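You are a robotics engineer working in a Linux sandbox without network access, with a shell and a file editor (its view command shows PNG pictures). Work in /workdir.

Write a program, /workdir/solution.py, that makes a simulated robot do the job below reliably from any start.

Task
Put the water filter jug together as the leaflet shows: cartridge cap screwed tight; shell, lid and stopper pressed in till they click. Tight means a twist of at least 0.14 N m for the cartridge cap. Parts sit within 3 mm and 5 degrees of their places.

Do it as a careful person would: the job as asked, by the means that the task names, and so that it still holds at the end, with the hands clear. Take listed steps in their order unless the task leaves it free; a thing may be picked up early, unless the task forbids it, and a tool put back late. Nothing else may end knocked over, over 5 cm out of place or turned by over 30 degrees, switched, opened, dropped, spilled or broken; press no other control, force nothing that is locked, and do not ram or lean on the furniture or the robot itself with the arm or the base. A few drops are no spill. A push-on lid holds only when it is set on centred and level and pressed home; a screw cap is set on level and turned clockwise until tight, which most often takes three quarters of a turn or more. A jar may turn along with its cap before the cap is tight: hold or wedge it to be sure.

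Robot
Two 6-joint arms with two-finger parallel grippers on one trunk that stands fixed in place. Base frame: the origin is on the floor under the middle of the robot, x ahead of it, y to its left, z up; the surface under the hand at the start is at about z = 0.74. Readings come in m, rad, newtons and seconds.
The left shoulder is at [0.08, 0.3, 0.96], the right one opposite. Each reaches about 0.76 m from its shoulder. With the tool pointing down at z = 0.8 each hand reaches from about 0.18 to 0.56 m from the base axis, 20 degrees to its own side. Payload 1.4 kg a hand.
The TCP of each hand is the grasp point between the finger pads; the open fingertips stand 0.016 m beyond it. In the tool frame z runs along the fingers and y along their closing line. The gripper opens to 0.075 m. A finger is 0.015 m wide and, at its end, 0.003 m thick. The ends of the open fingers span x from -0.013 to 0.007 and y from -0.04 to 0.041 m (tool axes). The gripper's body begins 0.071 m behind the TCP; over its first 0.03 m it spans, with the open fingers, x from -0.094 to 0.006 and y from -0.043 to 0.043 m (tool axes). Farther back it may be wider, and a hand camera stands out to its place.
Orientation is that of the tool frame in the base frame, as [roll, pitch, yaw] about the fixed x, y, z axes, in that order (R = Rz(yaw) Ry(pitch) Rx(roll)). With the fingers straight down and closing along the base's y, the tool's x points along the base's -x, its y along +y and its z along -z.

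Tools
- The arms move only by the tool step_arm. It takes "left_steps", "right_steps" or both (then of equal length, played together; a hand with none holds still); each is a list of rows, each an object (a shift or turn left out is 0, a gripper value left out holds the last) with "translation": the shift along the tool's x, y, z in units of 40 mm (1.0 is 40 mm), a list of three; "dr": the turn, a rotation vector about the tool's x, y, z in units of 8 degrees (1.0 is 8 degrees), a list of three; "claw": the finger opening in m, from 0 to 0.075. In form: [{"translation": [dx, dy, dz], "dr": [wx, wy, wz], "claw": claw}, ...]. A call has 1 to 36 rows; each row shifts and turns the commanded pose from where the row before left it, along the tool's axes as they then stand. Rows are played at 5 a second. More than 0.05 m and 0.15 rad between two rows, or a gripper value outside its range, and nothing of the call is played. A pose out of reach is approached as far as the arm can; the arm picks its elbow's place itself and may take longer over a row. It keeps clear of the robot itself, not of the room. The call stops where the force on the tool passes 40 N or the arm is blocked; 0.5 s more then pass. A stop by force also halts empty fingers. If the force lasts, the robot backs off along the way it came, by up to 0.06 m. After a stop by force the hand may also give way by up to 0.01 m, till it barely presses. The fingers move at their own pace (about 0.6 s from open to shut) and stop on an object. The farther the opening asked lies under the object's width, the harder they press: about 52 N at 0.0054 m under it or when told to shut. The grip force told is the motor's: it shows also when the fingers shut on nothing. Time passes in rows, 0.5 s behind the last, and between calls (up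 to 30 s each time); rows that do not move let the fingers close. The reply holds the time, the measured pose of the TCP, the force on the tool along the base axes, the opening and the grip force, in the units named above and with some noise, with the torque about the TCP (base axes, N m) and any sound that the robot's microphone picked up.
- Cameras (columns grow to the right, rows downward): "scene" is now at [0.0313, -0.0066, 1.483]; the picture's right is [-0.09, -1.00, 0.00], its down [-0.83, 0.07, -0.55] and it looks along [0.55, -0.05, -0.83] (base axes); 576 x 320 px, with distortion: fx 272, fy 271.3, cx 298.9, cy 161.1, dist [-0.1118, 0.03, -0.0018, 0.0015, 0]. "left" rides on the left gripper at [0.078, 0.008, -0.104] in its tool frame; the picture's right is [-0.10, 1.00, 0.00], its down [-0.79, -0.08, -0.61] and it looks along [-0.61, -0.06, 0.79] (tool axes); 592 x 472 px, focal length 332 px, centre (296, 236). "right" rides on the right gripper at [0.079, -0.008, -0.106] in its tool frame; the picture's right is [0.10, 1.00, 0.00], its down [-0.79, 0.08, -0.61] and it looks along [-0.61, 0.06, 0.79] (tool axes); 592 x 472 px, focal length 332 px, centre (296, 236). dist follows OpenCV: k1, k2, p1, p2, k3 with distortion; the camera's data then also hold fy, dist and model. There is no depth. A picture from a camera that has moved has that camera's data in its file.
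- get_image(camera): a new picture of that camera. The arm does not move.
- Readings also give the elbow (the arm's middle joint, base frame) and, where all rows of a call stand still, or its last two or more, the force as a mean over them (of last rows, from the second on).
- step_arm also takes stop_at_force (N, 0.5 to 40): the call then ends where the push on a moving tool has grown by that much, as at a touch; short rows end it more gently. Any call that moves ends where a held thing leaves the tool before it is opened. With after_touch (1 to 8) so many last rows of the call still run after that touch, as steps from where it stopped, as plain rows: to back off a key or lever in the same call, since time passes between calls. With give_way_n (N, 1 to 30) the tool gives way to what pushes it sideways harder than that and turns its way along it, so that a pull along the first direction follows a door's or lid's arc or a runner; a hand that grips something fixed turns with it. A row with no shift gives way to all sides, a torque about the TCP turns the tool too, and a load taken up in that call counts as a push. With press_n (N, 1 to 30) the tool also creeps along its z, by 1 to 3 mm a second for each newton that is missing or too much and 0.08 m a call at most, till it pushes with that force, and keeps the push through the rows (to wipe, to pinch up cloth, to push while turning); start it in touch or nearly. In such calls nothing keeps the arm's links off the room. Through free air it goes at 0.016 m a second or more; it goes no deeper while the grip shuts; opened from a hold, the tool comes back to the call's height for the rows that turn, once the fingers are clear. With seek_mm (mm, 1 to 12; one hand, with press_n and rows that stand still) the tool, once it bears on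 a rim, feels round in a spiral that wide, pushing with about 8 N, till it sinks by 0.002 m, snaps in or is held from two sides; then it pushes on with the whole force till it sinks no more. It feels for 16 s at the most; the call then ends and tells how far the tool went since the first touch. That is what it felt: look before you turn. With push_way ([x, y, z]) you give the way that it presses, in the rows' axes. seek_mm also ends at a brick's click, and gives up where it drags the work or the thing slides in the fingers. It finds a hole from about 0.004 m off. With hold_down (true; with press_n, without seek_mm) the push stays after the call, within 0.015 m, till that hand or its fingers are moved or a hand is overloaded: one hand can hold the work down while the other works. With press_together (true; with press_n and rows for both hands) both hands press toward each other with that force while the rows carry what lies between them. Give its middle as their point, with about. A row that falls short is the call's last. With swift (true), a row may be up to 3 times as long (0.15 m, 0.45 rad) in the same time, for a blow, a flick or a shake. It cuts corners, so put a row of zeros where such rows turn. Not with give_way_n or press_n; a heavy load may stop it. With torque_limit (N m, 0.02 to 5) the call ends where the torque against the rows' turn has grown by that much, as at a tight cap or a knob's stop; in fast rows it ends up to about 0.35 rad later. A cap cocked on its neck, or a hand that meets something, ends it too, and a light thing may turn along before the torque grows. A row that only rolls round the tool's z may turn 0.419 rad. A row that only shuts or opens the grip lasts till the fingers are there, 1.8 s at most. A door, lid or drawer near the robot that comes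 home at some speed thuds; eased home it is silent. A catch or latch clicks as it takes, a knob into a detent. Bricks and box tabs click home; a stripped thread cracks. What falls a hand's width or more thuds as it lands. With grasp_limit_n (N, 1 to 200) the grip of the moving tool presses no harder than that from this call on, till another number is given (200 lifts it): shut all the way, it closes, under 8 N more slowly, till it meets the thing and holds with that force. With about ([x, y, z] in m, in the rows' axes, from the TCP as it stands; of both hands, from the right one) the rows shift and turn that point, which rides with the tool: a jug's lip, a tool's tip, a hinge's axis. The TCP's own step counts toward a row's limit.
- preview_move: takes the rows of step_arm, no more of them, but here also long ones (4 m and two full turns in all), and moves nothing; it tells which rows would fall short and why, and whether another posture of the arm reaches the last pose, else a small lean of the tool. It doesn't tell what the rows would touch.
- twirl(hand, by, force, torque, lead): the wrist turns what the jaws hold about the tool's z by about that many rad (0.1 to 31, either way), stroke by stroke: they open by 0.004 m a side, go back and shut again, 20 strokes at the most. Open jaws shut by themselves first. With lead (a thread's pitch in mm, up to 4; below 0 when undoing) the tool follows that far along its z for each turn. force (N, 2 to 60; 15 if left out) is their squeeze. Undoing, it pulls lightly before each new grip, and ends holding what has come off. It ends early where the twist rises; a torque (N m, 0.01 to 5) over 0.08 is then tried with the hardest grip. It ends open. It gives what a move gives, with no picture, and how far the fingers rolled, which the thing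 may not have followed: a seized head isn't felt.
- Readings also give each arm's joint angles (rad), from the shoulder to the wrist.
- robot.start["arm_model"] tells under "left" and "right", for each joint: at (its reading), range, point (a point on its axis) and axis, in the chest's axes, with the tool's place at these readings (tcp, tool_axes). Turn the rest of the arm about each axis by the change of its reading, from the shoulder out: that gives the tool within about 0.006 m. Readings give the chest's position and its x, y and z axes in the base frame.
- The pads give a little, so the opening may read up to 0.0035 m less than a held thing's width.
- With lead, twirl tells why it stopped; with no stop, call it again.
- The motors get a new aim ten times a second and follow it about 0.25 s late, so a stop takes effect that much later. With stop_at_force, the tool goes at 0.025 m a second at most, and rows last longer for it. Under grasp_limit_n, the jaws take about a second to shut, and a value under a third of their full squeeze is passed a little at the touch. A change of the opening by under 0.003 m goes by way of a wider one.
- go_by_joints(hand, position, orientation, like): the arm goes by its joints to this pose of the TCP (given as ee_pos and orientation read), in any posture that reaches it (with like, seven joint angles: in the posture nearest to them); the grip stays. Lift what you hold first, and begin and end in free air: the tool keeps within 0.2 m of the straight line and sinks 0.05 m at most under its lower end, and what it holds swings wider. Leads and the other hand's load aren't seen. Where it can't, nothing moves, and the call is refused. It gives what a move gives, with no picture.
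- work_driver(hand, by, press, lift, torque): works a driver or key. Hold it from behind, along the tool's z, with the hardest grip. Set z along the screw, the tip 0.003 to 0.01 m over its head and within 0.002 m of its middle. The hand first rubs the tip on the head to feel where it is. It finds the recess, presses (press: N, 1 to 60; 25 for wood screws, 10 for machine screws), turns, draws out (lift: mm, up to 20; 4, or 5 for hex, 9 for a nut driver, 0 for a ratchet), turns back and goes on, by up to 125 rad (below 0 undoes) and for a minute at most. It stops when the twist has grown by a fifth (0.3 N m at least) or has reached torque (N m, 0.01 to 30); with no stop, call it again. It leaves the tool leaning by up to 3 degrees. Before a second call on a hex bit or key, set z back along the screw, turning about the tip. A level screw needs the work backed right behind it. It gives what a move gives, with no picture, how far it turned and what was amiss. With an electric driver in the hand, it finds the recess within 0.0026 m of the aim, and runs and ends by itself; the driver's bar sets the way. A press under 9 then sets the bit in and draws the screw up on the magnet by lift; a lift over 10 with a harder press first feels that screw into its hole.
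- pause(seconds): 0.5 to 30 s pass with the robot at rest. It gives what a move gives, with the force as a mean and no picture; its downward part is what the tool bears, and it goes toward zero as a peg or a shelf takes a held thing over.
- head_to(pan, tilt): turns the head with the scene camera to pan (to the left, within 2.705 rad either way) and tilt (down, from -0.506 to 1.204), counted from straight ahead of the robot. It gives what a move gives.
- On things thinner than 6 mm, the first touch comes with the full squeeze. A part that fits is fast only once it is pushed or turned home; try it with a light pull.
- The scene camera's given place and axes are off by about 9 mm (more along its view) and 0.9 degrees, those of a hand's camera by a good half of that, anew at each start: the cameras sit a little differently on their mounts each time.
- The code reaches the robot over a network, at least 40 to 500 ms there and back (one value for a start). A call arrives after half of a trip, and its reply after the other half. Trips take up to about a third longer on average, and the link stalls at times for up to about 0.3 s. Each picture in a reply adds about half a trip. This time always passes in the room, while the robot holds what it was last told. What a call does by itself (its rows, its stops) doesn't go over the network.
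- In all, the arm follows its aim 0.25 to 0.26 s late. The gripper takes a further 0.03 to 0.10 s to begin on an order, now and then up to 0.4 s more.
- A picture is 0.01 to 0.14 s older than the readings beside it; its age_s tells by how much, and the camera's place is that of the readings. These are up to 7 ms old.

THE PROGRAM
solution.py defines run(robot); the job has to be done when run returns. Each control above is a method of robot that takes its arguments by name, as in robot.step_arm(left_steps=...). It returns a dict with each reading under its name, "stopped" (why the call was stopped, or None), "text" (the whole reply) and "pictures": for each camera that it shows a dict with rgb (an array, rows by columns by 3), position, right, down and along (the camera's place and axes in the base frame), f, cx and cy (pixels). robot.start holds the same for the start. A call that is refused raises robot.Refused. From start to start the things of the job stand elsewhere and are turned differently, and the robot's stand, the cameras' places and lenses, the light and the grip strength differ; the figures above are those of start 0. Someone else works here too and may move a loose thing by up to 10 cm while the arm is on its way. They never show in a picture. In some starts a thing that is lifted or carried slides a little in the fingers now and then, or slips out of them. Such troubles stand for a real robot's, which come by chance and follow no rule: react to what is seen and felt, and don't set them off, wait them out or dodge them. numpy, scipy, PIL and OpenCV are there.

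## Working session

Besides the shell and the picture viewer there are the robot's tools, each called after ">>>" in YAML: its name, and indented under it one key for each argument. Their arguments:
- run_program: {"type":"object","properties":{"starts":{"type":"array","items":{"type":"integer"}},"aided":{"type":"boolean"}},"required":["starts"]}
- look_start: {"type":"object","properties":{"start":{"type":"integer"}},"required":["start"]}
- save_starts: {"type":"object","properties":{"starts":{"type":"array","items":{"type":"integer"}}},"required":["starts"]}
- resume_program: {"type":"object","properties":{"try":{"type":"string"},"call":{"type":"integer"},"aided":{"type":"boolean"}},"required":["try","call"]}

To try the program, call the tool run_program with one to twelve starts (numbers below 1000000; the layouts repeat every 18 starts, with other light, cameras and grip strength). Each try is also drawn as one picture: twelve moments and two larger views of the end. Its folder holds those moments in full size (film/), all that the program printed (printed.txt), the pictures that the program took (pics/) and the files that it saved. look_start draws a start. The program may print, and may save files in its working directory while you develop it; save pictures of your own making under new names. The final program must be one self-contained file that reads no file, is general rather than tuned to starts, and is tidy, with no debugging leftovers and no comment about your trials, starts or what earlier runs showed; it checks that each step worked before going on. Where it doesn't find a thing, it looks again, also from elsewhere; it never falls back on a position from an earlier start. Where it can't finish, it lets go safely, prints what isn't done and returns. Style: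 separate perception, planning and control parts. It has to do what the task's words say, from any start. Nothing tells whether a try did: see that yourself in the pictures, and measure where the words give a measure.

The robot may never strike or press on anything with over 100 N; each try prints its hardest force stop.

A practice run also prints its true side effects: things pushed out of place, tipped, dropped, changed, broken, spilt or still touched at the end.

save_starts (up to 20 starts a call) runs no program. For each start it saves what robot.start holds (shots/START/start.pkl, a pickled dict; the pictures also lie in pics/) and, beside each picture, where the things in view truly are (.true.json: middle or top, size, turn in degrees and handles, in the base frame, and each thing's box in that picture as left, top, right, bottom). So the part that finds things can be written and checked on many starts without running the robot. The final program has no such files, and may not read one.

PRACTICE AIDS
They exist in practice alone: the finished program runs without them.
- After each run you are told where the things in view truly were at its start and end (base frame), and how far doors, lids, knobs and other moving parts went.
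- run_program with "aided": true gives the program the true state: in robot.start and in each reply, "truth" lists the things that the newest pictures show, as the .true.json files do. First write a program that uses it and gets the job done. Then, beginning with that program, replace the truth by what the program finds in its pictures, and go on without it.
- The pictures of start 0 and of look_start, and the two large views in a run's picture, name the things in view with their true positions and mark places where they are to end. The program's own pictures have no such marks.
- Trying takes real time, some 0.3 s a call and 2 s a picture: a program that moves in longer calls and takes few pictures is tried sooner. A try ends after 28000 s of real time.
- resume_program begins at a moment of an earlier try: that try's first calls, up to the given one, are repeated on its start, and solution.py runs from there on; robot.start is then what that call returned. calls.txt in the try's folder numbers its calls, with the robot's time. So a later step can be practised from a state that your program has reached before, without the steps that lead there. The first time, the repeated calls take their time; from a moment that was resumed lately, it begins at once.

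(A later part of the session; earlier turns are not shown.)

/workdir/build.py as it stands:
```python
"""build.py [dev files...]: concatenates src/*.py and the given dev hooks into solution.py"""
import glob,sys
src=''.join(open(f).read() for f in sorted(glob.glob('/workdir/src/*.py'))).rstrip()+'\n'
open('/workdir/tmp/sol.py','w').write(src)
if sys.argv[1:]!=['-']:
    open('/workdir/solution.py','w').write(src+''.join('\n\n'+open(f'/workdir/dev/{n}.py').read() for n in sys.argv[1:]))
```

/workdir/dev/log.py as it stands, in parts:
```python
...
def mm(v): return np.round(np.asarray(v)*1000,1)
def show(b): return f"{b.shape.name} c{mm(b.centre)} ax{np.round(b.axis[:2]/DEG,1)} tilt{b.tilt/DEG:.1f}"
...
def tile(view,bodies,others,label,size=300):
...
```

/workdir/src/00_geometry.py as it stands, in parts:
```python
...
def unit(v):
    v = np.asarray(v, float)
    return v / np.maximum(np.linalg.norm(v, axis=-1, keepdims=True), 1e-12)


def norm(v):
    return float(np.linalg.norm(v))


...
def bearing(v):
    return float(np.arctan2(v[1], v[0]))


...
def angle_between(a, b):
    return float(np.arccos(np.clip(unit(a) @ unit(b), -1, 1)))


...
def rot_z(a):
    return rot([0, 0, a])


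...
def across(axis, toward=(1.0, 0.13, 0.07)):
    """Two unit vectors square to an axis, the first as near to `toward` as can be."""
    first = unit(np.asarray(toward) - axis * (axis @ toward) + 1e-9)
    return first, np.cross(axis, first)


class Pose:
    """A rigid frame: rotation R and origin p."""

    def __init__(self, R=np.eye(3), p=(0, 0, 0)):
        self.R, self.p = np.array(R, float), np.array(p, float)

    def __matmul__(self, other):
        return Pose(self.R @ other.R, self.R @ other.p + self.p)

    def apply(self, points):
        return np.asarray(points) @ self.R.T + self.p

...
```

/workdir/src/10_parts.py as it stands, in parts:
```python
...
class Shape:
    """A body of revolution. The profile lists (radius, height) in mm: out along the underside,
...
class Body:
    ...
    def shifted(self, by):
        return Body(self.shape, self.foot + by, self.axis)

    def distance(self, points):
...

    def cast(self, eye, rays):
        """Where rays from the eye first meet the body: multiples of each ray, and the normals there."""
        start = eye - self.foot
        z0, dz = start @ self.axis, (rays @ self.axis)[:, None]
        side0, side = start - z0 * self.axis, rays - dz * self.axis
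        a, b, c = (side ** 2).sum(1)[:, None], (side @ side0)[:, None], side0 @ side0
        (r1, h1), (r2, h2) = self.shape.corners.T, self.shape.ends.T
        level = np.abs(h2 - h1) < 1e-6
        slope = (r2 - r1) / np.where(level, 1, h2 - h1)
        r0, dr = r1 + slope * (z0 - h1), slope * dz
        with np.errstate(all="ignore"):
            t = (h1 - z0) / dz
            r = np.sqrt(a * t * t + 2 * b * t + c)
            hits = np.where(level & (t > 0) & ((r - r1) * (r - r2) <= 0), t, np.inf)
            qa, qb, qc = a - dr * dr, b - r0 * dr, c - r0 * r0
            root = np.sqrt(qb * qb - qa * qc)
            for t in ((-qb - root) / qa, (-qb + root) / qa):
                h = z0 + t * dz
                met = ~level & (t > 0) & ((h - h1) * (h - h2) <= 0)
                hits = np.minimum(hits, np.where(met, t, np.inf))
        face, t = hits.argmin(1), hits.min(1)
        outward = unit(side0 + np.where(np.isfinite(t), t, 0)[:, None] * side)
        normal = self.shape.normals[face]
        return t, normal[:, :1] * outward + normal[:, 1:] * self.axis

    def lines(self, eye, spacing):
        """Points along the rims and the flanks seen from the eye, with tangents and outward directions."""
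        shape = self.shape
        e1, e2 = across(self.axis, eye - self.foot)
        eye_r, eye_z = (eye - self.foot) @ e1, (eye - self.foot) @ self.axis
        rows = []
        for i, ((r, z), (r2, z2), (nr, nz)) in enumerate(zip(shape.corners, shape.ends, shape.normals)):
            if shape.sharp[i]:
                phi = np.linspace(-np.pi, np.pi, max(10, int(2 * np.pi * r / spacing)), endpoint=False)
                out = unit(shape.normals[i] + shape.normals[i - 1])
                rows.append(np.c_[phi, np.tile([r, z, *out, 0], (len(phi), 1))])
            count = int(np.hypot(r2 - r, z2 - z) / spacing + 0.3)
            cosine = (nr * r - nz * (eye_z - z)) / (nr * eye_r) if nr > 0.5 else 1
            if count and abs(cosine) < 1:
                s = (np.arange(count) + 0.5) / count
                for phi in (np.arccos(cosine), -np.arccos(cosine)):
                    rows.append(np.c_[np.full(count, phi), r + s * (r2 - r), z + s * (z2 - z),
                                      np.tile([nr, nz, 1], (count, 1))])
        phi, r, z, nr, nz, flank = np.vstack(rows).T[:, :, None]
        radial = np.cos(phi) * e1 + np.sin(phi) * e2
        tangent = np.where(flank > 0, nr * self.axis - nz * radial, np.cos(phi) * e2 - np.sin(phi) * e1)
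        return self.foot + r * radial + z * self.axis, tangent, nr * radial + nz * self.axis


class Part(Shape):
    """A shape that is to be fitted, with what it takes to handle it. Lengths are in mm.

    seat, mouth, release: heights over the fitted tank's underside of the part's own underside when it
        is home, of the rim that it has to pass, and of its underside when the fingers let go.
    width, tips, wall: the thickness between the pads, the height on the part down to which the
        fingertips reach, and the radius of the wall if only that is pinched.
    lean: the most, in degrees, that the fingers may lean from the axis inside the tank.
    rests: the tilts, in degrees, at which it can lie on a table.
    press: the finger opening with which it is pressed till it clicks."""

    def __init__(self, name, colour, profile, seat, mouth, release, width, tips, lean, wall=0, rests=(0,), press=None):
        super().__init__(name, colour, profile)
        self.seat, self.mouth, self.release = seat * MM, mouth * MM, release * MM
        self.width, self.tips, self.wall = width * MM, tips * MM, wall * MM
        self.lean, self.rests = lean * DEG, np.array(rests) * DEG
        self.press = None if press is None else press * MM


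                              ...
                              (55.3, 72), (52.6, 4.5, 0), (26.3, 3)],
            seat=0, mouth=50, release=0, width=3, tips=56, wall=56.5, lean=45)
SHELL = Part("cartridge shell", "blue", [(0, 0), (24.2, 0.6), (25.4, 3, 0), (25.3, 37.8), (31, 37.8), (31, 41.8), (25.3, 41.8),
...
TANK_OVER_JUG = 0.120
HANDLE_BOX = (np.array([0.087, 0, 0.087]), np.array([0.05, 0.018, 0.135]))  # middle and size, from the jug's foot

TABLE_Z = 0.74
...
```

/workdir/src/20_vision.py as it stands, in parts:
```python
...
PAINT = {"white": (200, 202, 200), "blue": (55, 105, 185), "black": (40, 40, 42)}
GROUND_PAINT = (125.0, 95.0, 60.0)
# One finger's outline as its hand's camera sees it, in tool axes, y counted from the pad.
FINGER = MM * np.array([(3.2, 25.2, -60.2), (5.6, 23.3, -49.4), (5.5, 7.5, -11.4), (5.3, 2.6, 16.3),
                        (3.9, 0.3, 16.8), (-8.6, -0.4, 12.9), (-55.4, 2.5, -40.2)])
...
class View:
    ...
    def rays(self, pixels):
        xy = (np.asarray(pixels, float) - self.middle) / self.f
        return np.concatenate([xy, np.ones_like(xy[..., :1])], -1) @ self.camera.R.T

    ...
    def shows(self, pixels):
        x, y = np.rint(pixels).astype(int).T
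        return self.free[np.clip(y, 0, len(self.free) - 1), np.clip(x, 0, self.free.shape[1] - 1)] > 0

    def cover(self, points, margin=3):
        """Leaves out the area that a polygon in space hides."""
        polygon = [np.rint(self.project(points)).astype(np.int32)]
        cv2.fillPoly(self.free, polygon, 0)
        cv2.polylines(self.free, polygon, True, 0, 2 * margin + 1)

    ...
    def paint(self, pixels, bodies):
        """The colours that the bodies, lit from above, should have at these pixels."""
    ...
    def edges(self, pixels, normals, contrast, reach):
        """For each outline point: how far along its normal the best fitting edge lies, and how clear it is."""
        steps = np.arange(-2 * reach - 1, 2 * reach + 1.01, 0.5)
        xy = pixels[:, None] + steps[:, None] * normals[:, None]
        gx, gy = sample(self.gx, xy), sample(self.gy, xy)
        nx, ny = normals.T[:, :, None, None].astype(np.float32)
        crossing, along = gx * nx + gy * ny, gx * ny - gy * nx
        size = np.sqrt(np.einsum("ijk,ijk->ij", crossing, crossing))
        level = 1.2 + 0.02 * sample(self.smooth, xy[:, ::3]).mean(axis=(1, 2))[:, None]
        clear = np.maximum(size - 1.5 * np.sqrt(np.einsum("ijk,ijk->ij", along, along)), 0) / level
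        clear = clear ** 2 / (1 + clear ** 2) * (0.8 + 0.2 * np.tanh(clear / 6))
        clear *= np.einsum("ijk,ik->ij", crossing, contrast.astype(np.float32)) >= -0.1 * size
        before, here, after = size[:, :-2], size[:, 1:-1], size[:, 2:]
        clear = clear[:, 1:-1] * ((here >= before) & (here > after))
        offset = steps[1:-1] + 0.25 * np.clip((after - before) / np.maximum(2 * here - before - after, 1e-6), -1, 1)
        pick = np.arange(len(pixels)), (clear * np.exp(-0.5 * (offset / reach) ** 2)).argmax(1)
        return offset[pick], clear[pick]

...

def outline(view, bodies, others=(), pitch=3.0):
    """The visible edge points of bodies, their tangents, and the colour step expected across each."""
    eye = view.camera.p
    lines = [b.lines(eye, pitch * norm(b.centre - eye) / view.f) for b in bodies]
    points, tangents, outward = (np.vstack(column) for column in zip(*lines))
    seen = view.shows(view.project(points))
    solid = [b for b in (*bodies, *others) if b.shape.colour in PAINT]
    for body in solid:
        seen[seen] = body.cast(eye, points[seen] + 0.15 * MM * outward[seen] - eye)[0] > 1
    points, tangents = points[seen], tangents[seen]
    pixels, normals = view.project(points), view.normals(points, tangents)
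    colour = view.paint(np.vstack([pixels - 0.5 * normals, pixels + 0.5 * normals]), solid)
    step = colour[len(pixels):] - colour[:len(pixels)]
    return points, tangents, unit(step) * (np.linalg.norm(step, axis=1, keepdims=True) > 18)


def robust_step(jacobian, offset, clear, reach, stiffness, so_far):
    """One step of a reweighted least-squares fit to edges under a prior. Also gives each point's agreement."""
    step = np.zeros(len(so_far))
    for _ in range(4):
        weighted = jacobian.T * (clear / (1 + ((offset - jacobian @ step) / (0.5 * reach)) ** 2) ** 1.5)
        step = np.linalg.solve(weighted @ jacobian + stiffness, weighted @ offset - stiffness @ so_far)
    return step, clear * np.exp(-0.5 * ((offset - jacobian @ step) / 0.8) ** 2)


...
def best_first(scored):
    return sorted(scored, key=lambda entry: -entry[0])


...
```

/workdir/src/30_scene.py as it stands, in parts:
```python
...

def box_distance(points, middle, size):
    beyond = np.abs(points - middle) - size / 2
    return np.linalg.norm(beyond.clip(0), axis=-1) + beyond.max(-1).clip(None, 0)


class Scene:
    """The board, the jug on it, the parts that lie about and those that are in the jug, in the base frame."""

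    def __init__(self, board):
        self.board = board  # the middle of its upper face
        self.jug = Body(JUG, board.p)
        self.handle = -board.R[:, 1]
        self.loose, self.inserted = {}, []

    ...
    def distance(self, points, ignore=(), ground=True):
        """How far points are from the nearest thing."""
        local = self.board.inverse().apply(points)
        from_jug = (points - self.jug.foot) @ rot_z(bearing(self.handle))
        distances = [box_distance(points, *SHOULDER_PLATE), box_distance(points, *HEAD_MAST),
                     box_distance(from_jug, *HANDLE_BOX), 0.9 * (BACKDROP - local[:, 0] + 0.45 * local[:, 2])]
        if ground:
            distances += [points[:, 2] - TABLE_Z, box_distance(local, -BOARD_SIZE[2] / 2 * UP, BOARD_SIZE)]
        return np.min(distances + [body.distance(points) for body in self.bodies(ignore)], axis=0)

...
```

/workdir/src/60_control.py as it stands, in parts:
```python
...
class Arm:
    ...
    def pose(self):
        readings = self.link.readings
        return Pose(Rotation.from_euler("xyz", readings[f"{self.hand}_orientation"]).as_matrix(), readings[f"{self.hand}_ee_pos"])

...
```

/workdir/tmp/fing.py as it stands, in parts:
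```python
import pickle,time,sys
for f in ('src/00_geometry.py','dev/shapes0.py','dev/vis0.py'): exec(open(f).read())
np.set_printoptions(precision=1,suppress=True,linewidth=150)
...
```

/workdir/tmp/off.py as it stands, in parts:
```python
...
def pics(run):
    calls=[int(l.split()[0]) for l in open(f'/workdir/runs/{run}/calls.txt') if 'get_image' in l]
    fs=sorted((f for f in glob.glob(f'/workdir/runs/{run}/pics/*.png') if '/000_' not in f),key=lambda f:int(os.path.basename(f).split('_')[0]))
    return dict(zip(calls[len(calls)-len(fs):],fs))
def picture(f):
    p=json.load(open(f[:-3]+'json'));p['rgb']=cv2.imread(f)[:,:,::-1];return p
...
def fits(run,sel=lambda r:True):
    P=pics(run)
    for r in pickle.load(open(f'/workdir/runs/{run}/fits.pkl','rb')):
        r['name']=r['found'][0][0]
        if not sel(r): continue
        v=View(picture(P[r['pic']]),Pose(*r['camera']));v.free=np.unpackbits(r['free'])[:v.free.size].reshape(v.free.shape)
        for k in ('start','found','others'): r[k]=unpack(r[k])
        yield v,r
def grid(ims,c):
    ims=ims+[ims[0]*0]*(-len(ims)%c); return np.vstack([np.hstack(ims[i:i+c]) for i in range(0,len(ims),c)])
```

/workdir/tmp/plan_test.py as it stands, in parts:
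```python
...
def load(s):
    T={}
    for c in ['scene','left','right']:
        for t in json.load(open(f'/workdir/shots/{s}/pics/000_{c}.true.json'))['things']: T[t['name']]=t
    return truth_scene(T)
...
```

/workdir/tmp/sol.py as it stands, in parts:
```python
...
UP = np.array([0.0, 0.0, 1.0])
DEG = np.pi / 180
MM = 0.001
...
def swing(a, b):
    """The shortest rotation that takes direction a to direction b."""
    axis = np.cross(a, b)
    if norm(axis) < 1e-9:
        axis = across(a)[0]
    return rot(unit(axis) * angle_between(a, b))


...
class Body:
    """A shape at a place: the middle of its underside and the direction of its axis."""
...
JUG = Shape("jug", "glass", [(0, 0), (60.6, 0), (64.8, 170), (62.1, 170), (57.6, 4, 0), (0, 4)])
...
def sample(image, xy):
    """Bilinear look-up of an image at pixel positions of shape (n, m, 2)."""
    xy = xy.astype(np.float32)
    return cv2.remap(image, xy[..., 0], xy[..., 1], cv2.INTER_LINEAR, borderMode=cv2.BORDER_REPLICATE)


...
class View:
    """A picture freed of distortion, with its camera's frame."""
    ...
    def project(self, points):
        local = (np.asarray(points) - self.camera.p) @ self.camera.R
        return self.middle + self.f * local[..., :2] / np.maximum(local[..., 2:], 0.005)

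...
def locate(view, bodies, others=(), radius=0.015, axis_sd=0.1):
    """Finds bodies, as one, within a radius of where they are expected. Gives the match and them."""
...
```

View /workdir/runs/008_start5/film.png

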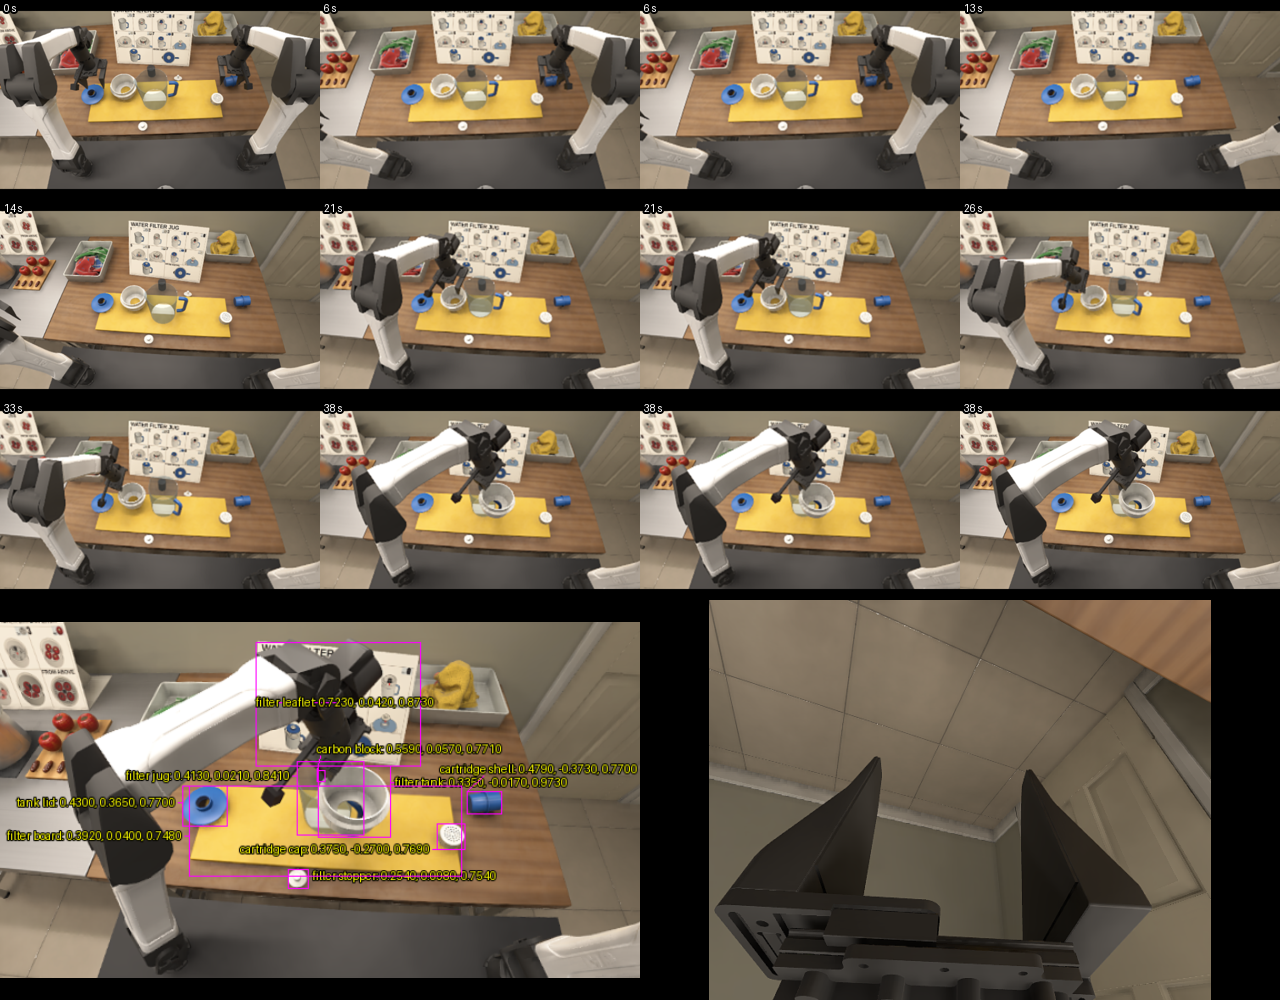

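```bash
cd /workdir && ./mv_ 008_start5 11 17; cd tmp; cat > t.py <<'EOF'
from off import *
ims=[]
for run,ks in (('008_start5',(14,16,28)),('008_start13',(29,)),('008_start10',(27,)),('008_start3',(28,))):
    P=pics(run)
    for k in ks: im=cv2.imread(P[k]);cv2.putText(im,f'{run} {k}',(5,460),0,.7,(0,0,255),2);ims.append(im)
cv2.imwrite('a.png',grid(ims,3))
EOF
python t.py
```

```text
13 t18.6 l 19 p [311.8 103.4 980.9] lag [-0.3 -0.4 0.1] [-0.1 -0 -0.1] F [1.5 -0.4 -0.8] T [-7 -3 2] w74.9 dq [-1 -2 2 -2 -2 0]
15 t20.9 l 7 p [426.1 179.8 904.6] lag [-3.5 4 -21.6] [2.4 1.8 0.3] F [0.3 1.1 3.6] T [1 15 -3] w74.9 dq [-6 42 25 -24 33 5]
17 t24.0 l 5 p [443.3 247.1 851.2] lag [4.7 -4.9 21.8] [-2.5 -2.5 -0.2] F [1.4 -1.2 -1.3] T [1 5 1] w32.5 dq [6 -54 -10 15 -38 6]
```

View /workdir/tmp/a.png

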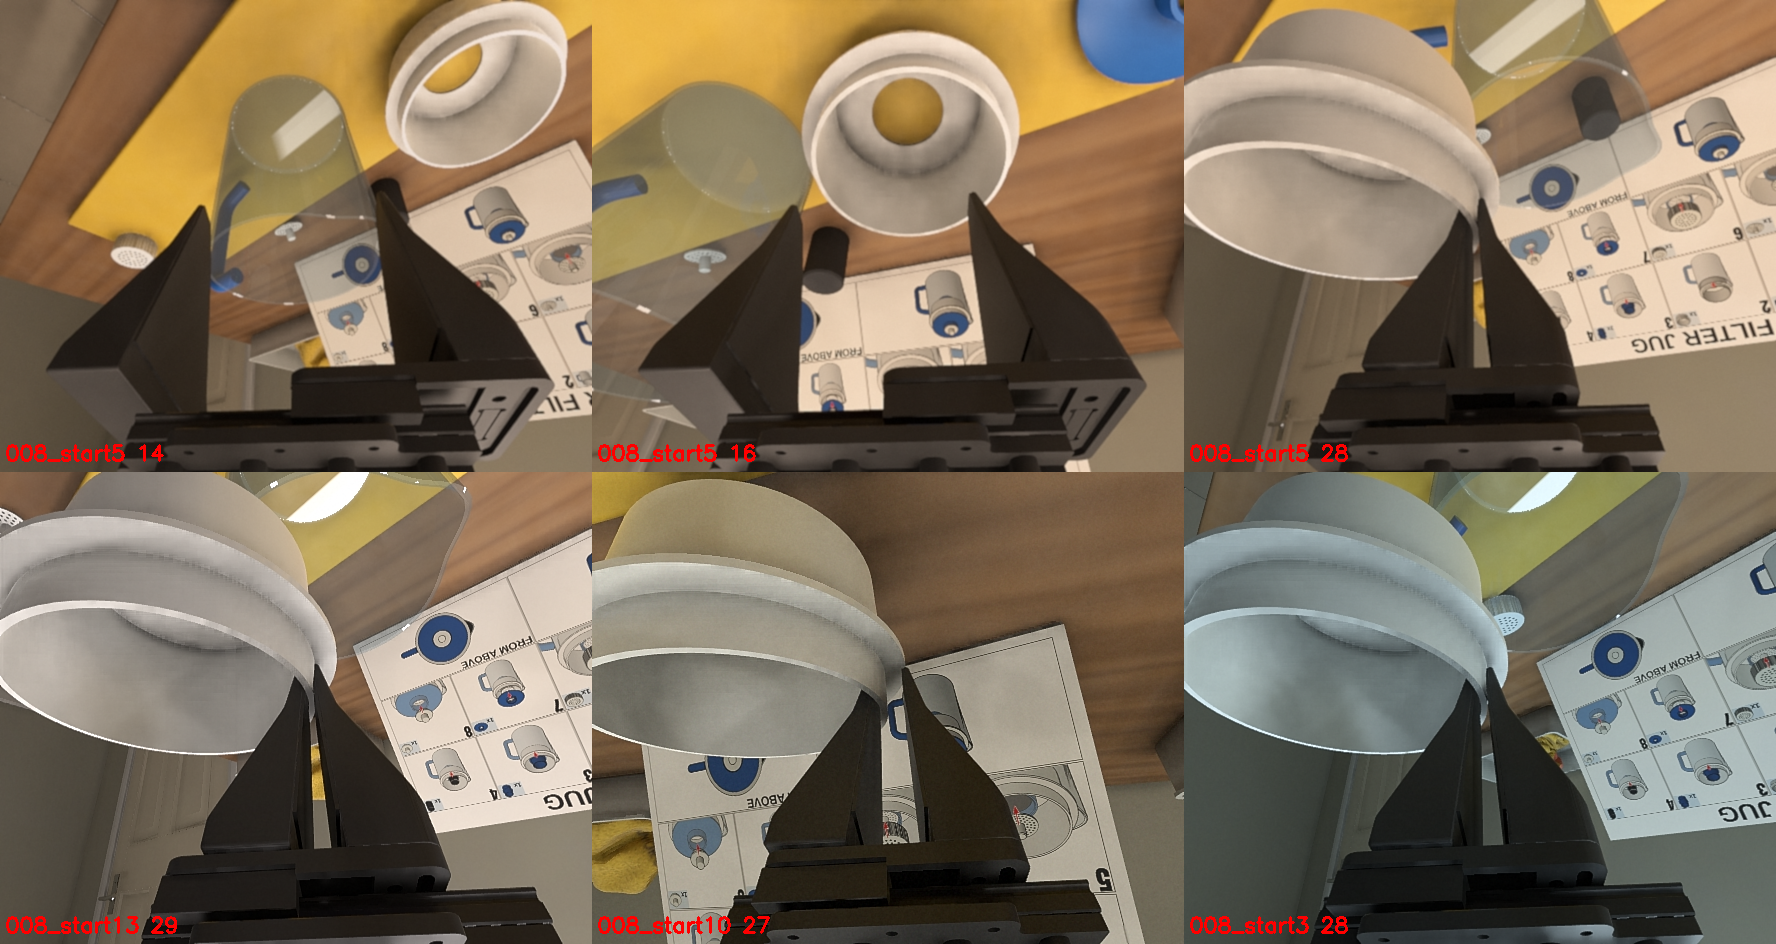

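```bash
cd /workdir/tmp; cat > t.py <<'EOF'
from off import *
ims=[];ims2=[]
def enh(im):
    im=cv2.GaussianBlur(im,(0,0),1.2);return np.clip(128+.4*(im-128)+3*(im-cv2.GaussianBlur(im,(0,0),10)),0,255).astype(np.uint8)[:,:,::-1].copy()
V=[(v,r['found'][0]) for run in ('008_start3','008_start12','008_start13') for v,r in fits(run,lambda r:r['label']=='find_jug')]
for s,i in((0,22),(0,10)):
    _,h,c,r=pickle.load(open(f'/workdir/runs/004_start{s}/shots.pkl','rb'))[i];v=View(c);m,f=locate(v,[Body(JUG,(.442,.09,.756))],(),.03,.05);print(m,show(f[0]));V.append((v,f[0]))
for v,j in V:
    R=swing(UP,j.axis);g=np.arange(-90,90,.5)*MM;X,Y=np.meshgrid(g,-g)
    im=enh(sample(v.rgb,v.project(j.top+np.dstack([X,Y,0*X])@R.T)))
    for a in range(0,360,10):
        for r in (64.8,80): cv2.circle(im,(int(180+2*r*np.cos(a*DEG)),int(180+2*r*np.sin(a*DEG))),1,(0,0,255),-1)
    ims.append(im)
    im=enh(sample(v.rgb,v.project(j.foot+np.dstack([0*X,-(X+.06),Y+.09])@R.T)))
    for a in range(40,130,10):
        for z in range(0,180,10): cv2.circle(im,(180+2*(a-60),180-2*(z-90)),1+(a==100 and z%50==0),(0,0,255),-1)
    ims2.append(im)
cv2.imwrite('a.png',grid(ims+ims2,5))
EOF
python t.py
```

```text
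0.5491835453151896 jug c[458.4  83.6 834.2] ax[0.  1.6] tilt1.6
0.42058832792449297 jug c[446.9 105.  843.7] ax[-0.  -3.3] tilt3.3
```

View /workdir/tmp/a.png

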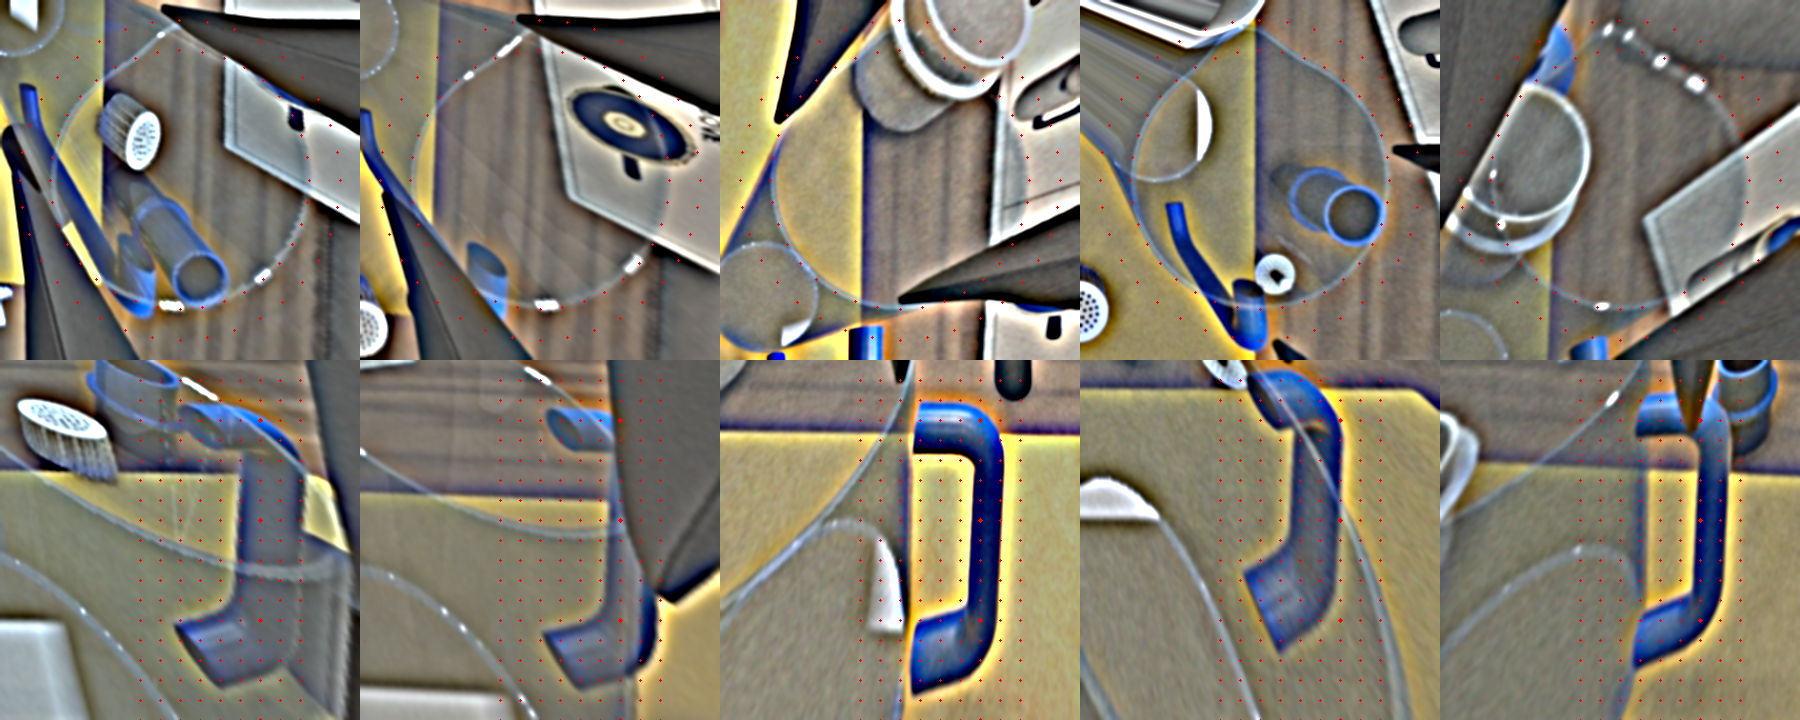

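```bash
cd /workdir && python - <<'EOF'
p='src/10_parts.py'; s=open(p).read()
s=s.replace('''        return Body(self.shape, self.foot + by, self.axis)
''','''        return self.moved(Pose(p=by))
''')
a=s.index('    def cast(self'); b=s.index('    def lines(self')
s=s[:a]+'''    def crossings(self, eye, rays):
        """Where rays from the eye cross each face, twice at most: multiples of the rays, infinite where they don't."""
        start = eye - self.foot
        z0, dz = start @ self.axis, (rays @ self.axis)[:, None]
        side0, side = start - z0 * self.axis, rays - dz * self.axis
        a, b, c = (side ** 2).sum(1)[:, None], (side @ side0)[:, None], side0 @ side0
        (r1, h1), (r2, h2) = self.shape.corners.T, self.shape.ends.T
        level = np.abs(h2 - h1) < 1e-6
        slope = (r2 - r1) / np.where(level, 1, h2 - h1)
        r0, dr = r1 + slope * (z0 - h1), slope * dz
        qa, qb, qc = a - dr * dr, b - r0 * dr, c - r0 * r0
        with np.errstate(all="ignore"):
            t = (-qb + np.sqrt(qb * qb - qa * qc) * [[[-1]], [[1]]]) / qa
            h = z0 + t * dz
            hits = np.where(~level & (t > 0) & ((h - h1) * (h - h2) <= 0), t, np.inf)
            t = (h1 - z0) / dz
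            r = np.sqrt(a * t * t + 2 * b * t + c)
            hits[0] = np.where(level & (t > 0) & ((r - r1) * (r - r2) <= 0), t, hits[0])
        return hits

    def cast(self, eye, rays):
        """Where rays from the eye first meet the body: multiples of each ray, and the normals there."""
        hits = self.crossings(eye, rays).min(0)
        t, normal = hits.min(1), self.shape.normals[hits.argmin(1)]
        local = eye + np.where(np.isfinite(t), t, 0)[:, None] * rays - self.foot
        return t, normal[:, :1] * unit(local - np.outer(local @ self.axis, self.axis)) + normal[:, 1:] * self.axis

'''+s[b:]
s=s.replace('''class Part(Shape):''','''def rod(name, colour, start, end, radius):
    length = norm(end - start) / MM
    return Body(Shape(name, colour, [(0, 0), (radius / MM, 0, 0), (radius / MM, length, 0), (0, length)]), start, end - start)


class Jug(Body):
    """The jug, with the direction in which its handle points. The spout is opposite."""

    HANDLE = MM * np.array([[(66, 31), (91, 41)], [(100.5, 52), (104.5, 132)], [(93, 146), (68, 147)]])

    def __init__(self, foot, axis, handle):
        super().__init__(JUG, foot, axis)
        self.handle = across(self.axis, handle)[0]

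    def moved(self, pose):
        return Jug(pose.apply(self.foot), pose.R @ self.axis, pose.R @ self.handle)

    def pieces(self):
        """The jug itself and the three bars of its handle."""
        ends = self.foot + self.HANDLE @ np.array([self.handle, self.axis])
        return [self] + [rod("handle", "blue", start, end, 7.7 * MM) for start, end in ends]

    def distance(self, points):
        local = (points - self.foot) @ np.c_[(*across(self.axis, self.handle), self.axis)]
        return np.min([super().distance(points), box_distance(local, (0.087, 0, 0.089), (0.05, 0.016, 0.132)),
                       box_distance(local, (-0.071, 0, 0.14), (0.014, 0.024, 0.06))], axis=0)

    def lines(self, eye, spacing):
        lines = super().lines(eye, spacing)
        local = lines[0] - self.foot
        round_there = (local @ self.handle > -0.048) | (local @ self.axis < 0.05)
        return [column[round_there] for column in lines]


class Part(Shape):''')
s=s.replace("HANDLE_BOX = (np.array([0.087, 0, 0.087]), np.array([0.05, 0.018, 0.135]))  # middle and size, from the jug's foot\n","")
s=s.replace("width=3, tips=56,","width=3, tips=58.5,")
open(p,'w').write(s)

p='src/00_geometry.py'; s=open(p).read()
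s=s.replace('''class Pose:''','''def box_distance(points, middle, size):
    beyond = np.abs(points - np.asarray(middle)) - np.asarray(size) / 2
    return np.linalg.norm(beyond.clip(0), axis=-1) + beyond.max(-1).clip(None, 0)


class Pose:''')
open(p,'w').write(s)

p='src/30_scene.py'; s=open(p).read()
a=s.index('def box_distance'); b=s.index('class Scene')
s=s[:a]+s[b:]
s=s.replace('''        self.jug = Body(JUG, board.p)
        self.handle = -board.R[:, 1]
''','''        self.jug = Jug(board.p, UP, -board.R[:, 1])
''')
s=s.replace('''        from_jug = (points - self.jug.foot) @ rot_z(bearing(self.handle))
''','').replace("box_distance(from_jug, *HANDLE_BOX), ","")
open(p,'w').write(s)

p='src/20_vision.py'; s=open(p).read()
a=s.index('def outline'); b=s.index('def robust_step')
s=s[:a]+'''def outline(view, bodies, others=(), pitch=3.0):
    """The visible edge points of bodies, their tangents, and the colour step expected across each."""
    eye = view.camera.p
    solid = [b for b in (*bodies, *others) if b.shape.colour in PAINT]
    pieces = []
    for body in bodies:
        points, tangents, outward = body.lines(eye, pitch * norm(body.centre - eye) / view.f)
        near = [other for other in solid if view.overlap(body, other)]
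        seen = view.shows(view.project(points))
        for other in near:
            seen[seen] = other.crossings(eye, points[seen] + 0.15 * MM * outward[seen] - eye).min((0, 2)) > 1
        points, tangents = points[seen], tangents[seen]
        pixels, normals = view.project(points), view.normals(points, tangents)
        if body.shape.colour in PAINT:
            before, after = np.split(view.paint(np.vstack([pixels - 0.5 * normals, pixels + 0.5 * normals]), near), 2)
            pieces.append((points, tangents, unit(after - before) * (np.linalg.norm(after - before, axis=1)[:, None] > 18)))
        else:
            before, after = (np.isfinite(body.crossings(eye, view.rays(pixels + s * normals))).sum((0, 2)) for s in (-0.5, 0.5))
            edge = before != after
            pieces.append((points[edge], tangents[edge], np.outer(np.sign(after - before)[edge], GLASS_STEP)))
    return [np.vstack(column) for column in zip(*pieces)]


'''+s[b:]
s=s.replace('''GROUND_PAINT = (125.0, 95.0, 60.0)
''','''GROUND_PAINT = (125.0, 95.0, 60.0)
GLASS_STEP = (-1.3, 0.0, 1.3)  # a wall of the jug makes things bluer; a step longer than 1 lets fainter edges count
''')
s=s.replace('''    def cover(self, points''','''    def overlap(self, a, b):
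        """Whether two bodies may overlap in the picture."""
        sights = [body.centre - self.camera.p for body in (a, b)]
        sizes = [np.hypot(body.shape.radius, body.shape.height / 2) / norm(sight) for body, sight in zip((a, b), sights)]
        return angle_between(*sights) < np.arcsin(np.minimum(sizes, 1)).sum()

    def cover(self, points''')
s=s.replace('''        level = 1.2 + 0.02 * sample(self.smooth, xy[:, ::3]).mean(axis=(1, 2))[:, None]
''','''        level = 1.2 + 0.02 * sample(self.smooth, xy[:, ::3]).mean(axis=(1, 2))[:, None]
        level /= np.linalg.norm(contrast, axis=1, keepdims=True).clip(1)
''')
s=s.replace('''        crossing, along = gx * nx + gy * ny, gx * ny - gy * nx
        size = np.einsum("ijk,ijk->ij", crossing, crossing)
        score += (crossing @ step >= 0) * size / (1 + size''','''        crossing, along = gx * nx + gy * ny, gx * ny - gy * nx
        size = np.einsum("ijk,ijk->ij", crossing, crossing)
        score += (crossing @ step >= 0) * size / (1 / max(1, step @ step) + size''')
open(p,'w').write(s)
EOF
python build.py -; cd tmp; cat > t.py <<'EOF'
from off import *
ims=[];rng=np.random.default_rng(0)
for run in ('007_start0','008_start3','008_start10','008_start13','008_start12','008_start16','008_start5'):
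    for v,r in fits(run,lambda r:r['name']=='jug' and r['pic']<31):
        res=[];t0=time.time()
        for k in range(6):
            j=Jug(r['start'][0].foot+rng.normal(0,1,3)*[.012,.012,.002]*(k>0),UP,(0,-1,0))
            res.append(locate(v,j.pieces(),r['others'],.035,.05))
        m,f=best_first(res)[0]
        print(run,r['label'],round(m,2),mm(f[0].top),np.round(f[0].axis[:2]/DEG,1),[(round(a,2),int(1000*norm(b[0].top-f[0].top))) for a,b in res],f'{(time.time()-t0)/6:.1f}s');ims.append(tile(v,f,r['others'],run))
cv2.imwrite('a.png',grid(ims[:12],6))
EOF
python t.py
```

```text
007_start0 find_jug 0.6 [444.2  83.3 928.6] [-0.5  2. ] [(0.58, 2), (0.6, 0), (0.6, 0), (0.6, 0), (0.6, 0), (0.6, 0)] 0.3s
007_start0 take_fix 0.77 [445.   83.8 927.3] [-0.8  2. ] [(0.77, 0), (0.48, 21), (0.71, 9), (0.77, 0), (0.77, 0), (0.76, 0)] 0.2s
008_start3 find_jug 0.69 [395.5 -17.7 930.7] [-1.6  1.1] [(0.69, 0), (0.69, 0), (0.68, 0), (0.68, 0), (0.68, 0), (0.68, 0)] 0.3s
008_start3 take_fix 0.63 [395.4 -17.3 930.9] [-1.5  1. ] [(0.63, 0), (0.63, 0), (0.63, 0), (0.63, 0), (0.54, 3), (0.55, 2)] 0.2s
008_start10 find_jug 0.73 [393.1  29.4 931.7] [-2.8 -0. ] [(0.72, 0), (0.72, 0), (0.72, 0), (0.72, 0), (0.57, 3), (0.73, 0)] 0.3s
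008_start13 find_jug 0.78 [395.9 -60.5 923.9] [-0.1  1.3] [(0.78, 0), (0.78, 0), (0.78, 0), (0.78, 0), (0.78, 0), (0.78, 0)] 0.3s
008_start13 take_fix 0.66 [368.4 -74.3 945. ] [ 0.  -0.5] [(0.64, 13), (0.52, 18), (0.61, 12), (0.31, 20), (0.33, 20), (0.66, 0)] 0.2s
008_start12 find_jug 0.68 [490.4 -16.9 927.2] [0.3 1.7] [(0.68, 0), (0.68, 0), (0.68, 0), (0.68, 0), (0.68, 0), (0.68, 0)] 0.3s
008_start12 take_fix 0.61 [490.9 -15.5 927. ] [-0.8  0.4] [(0.6, 0), (0.61, 0), (0.61, 0), (0.61, 0), (0.61, 0), (0.43, 25)] 0.2s
008_start16 find_jug 0.66 [440.7 142.9 920.2] [2.6 0.3] [(0.6, 3), (0.66, 0), (0.59, 2), (0.6, 3), (0.61, 3), (0.59, 2)] 0.3s
008_start16 take_fix 0.59 [436.3 143.6 923.1] [1.2 0.3] [(0.58, 0), (0.52, 2), (0.59, 0), (0.49, 4), (0.58, 3), (0.35, 41)] 0.2s
008_start5 find_jug 0.66 [394.8  25.3 940.8] [-2.8  3.6] [(0.66, 0), (0.66, 0), (0.66, 0), (0.66, 0), (0.66, 0), (0.62, 4)] 0.3s
008_start5 take_fix 0.61 [429.1  24.1 940. ] [-0.9  2.4] [(0.6, 0), (0.61, 0), (0.27, 40), (0.6, 0), (0.26, 39), (0.28, 62)] 0.2s
```

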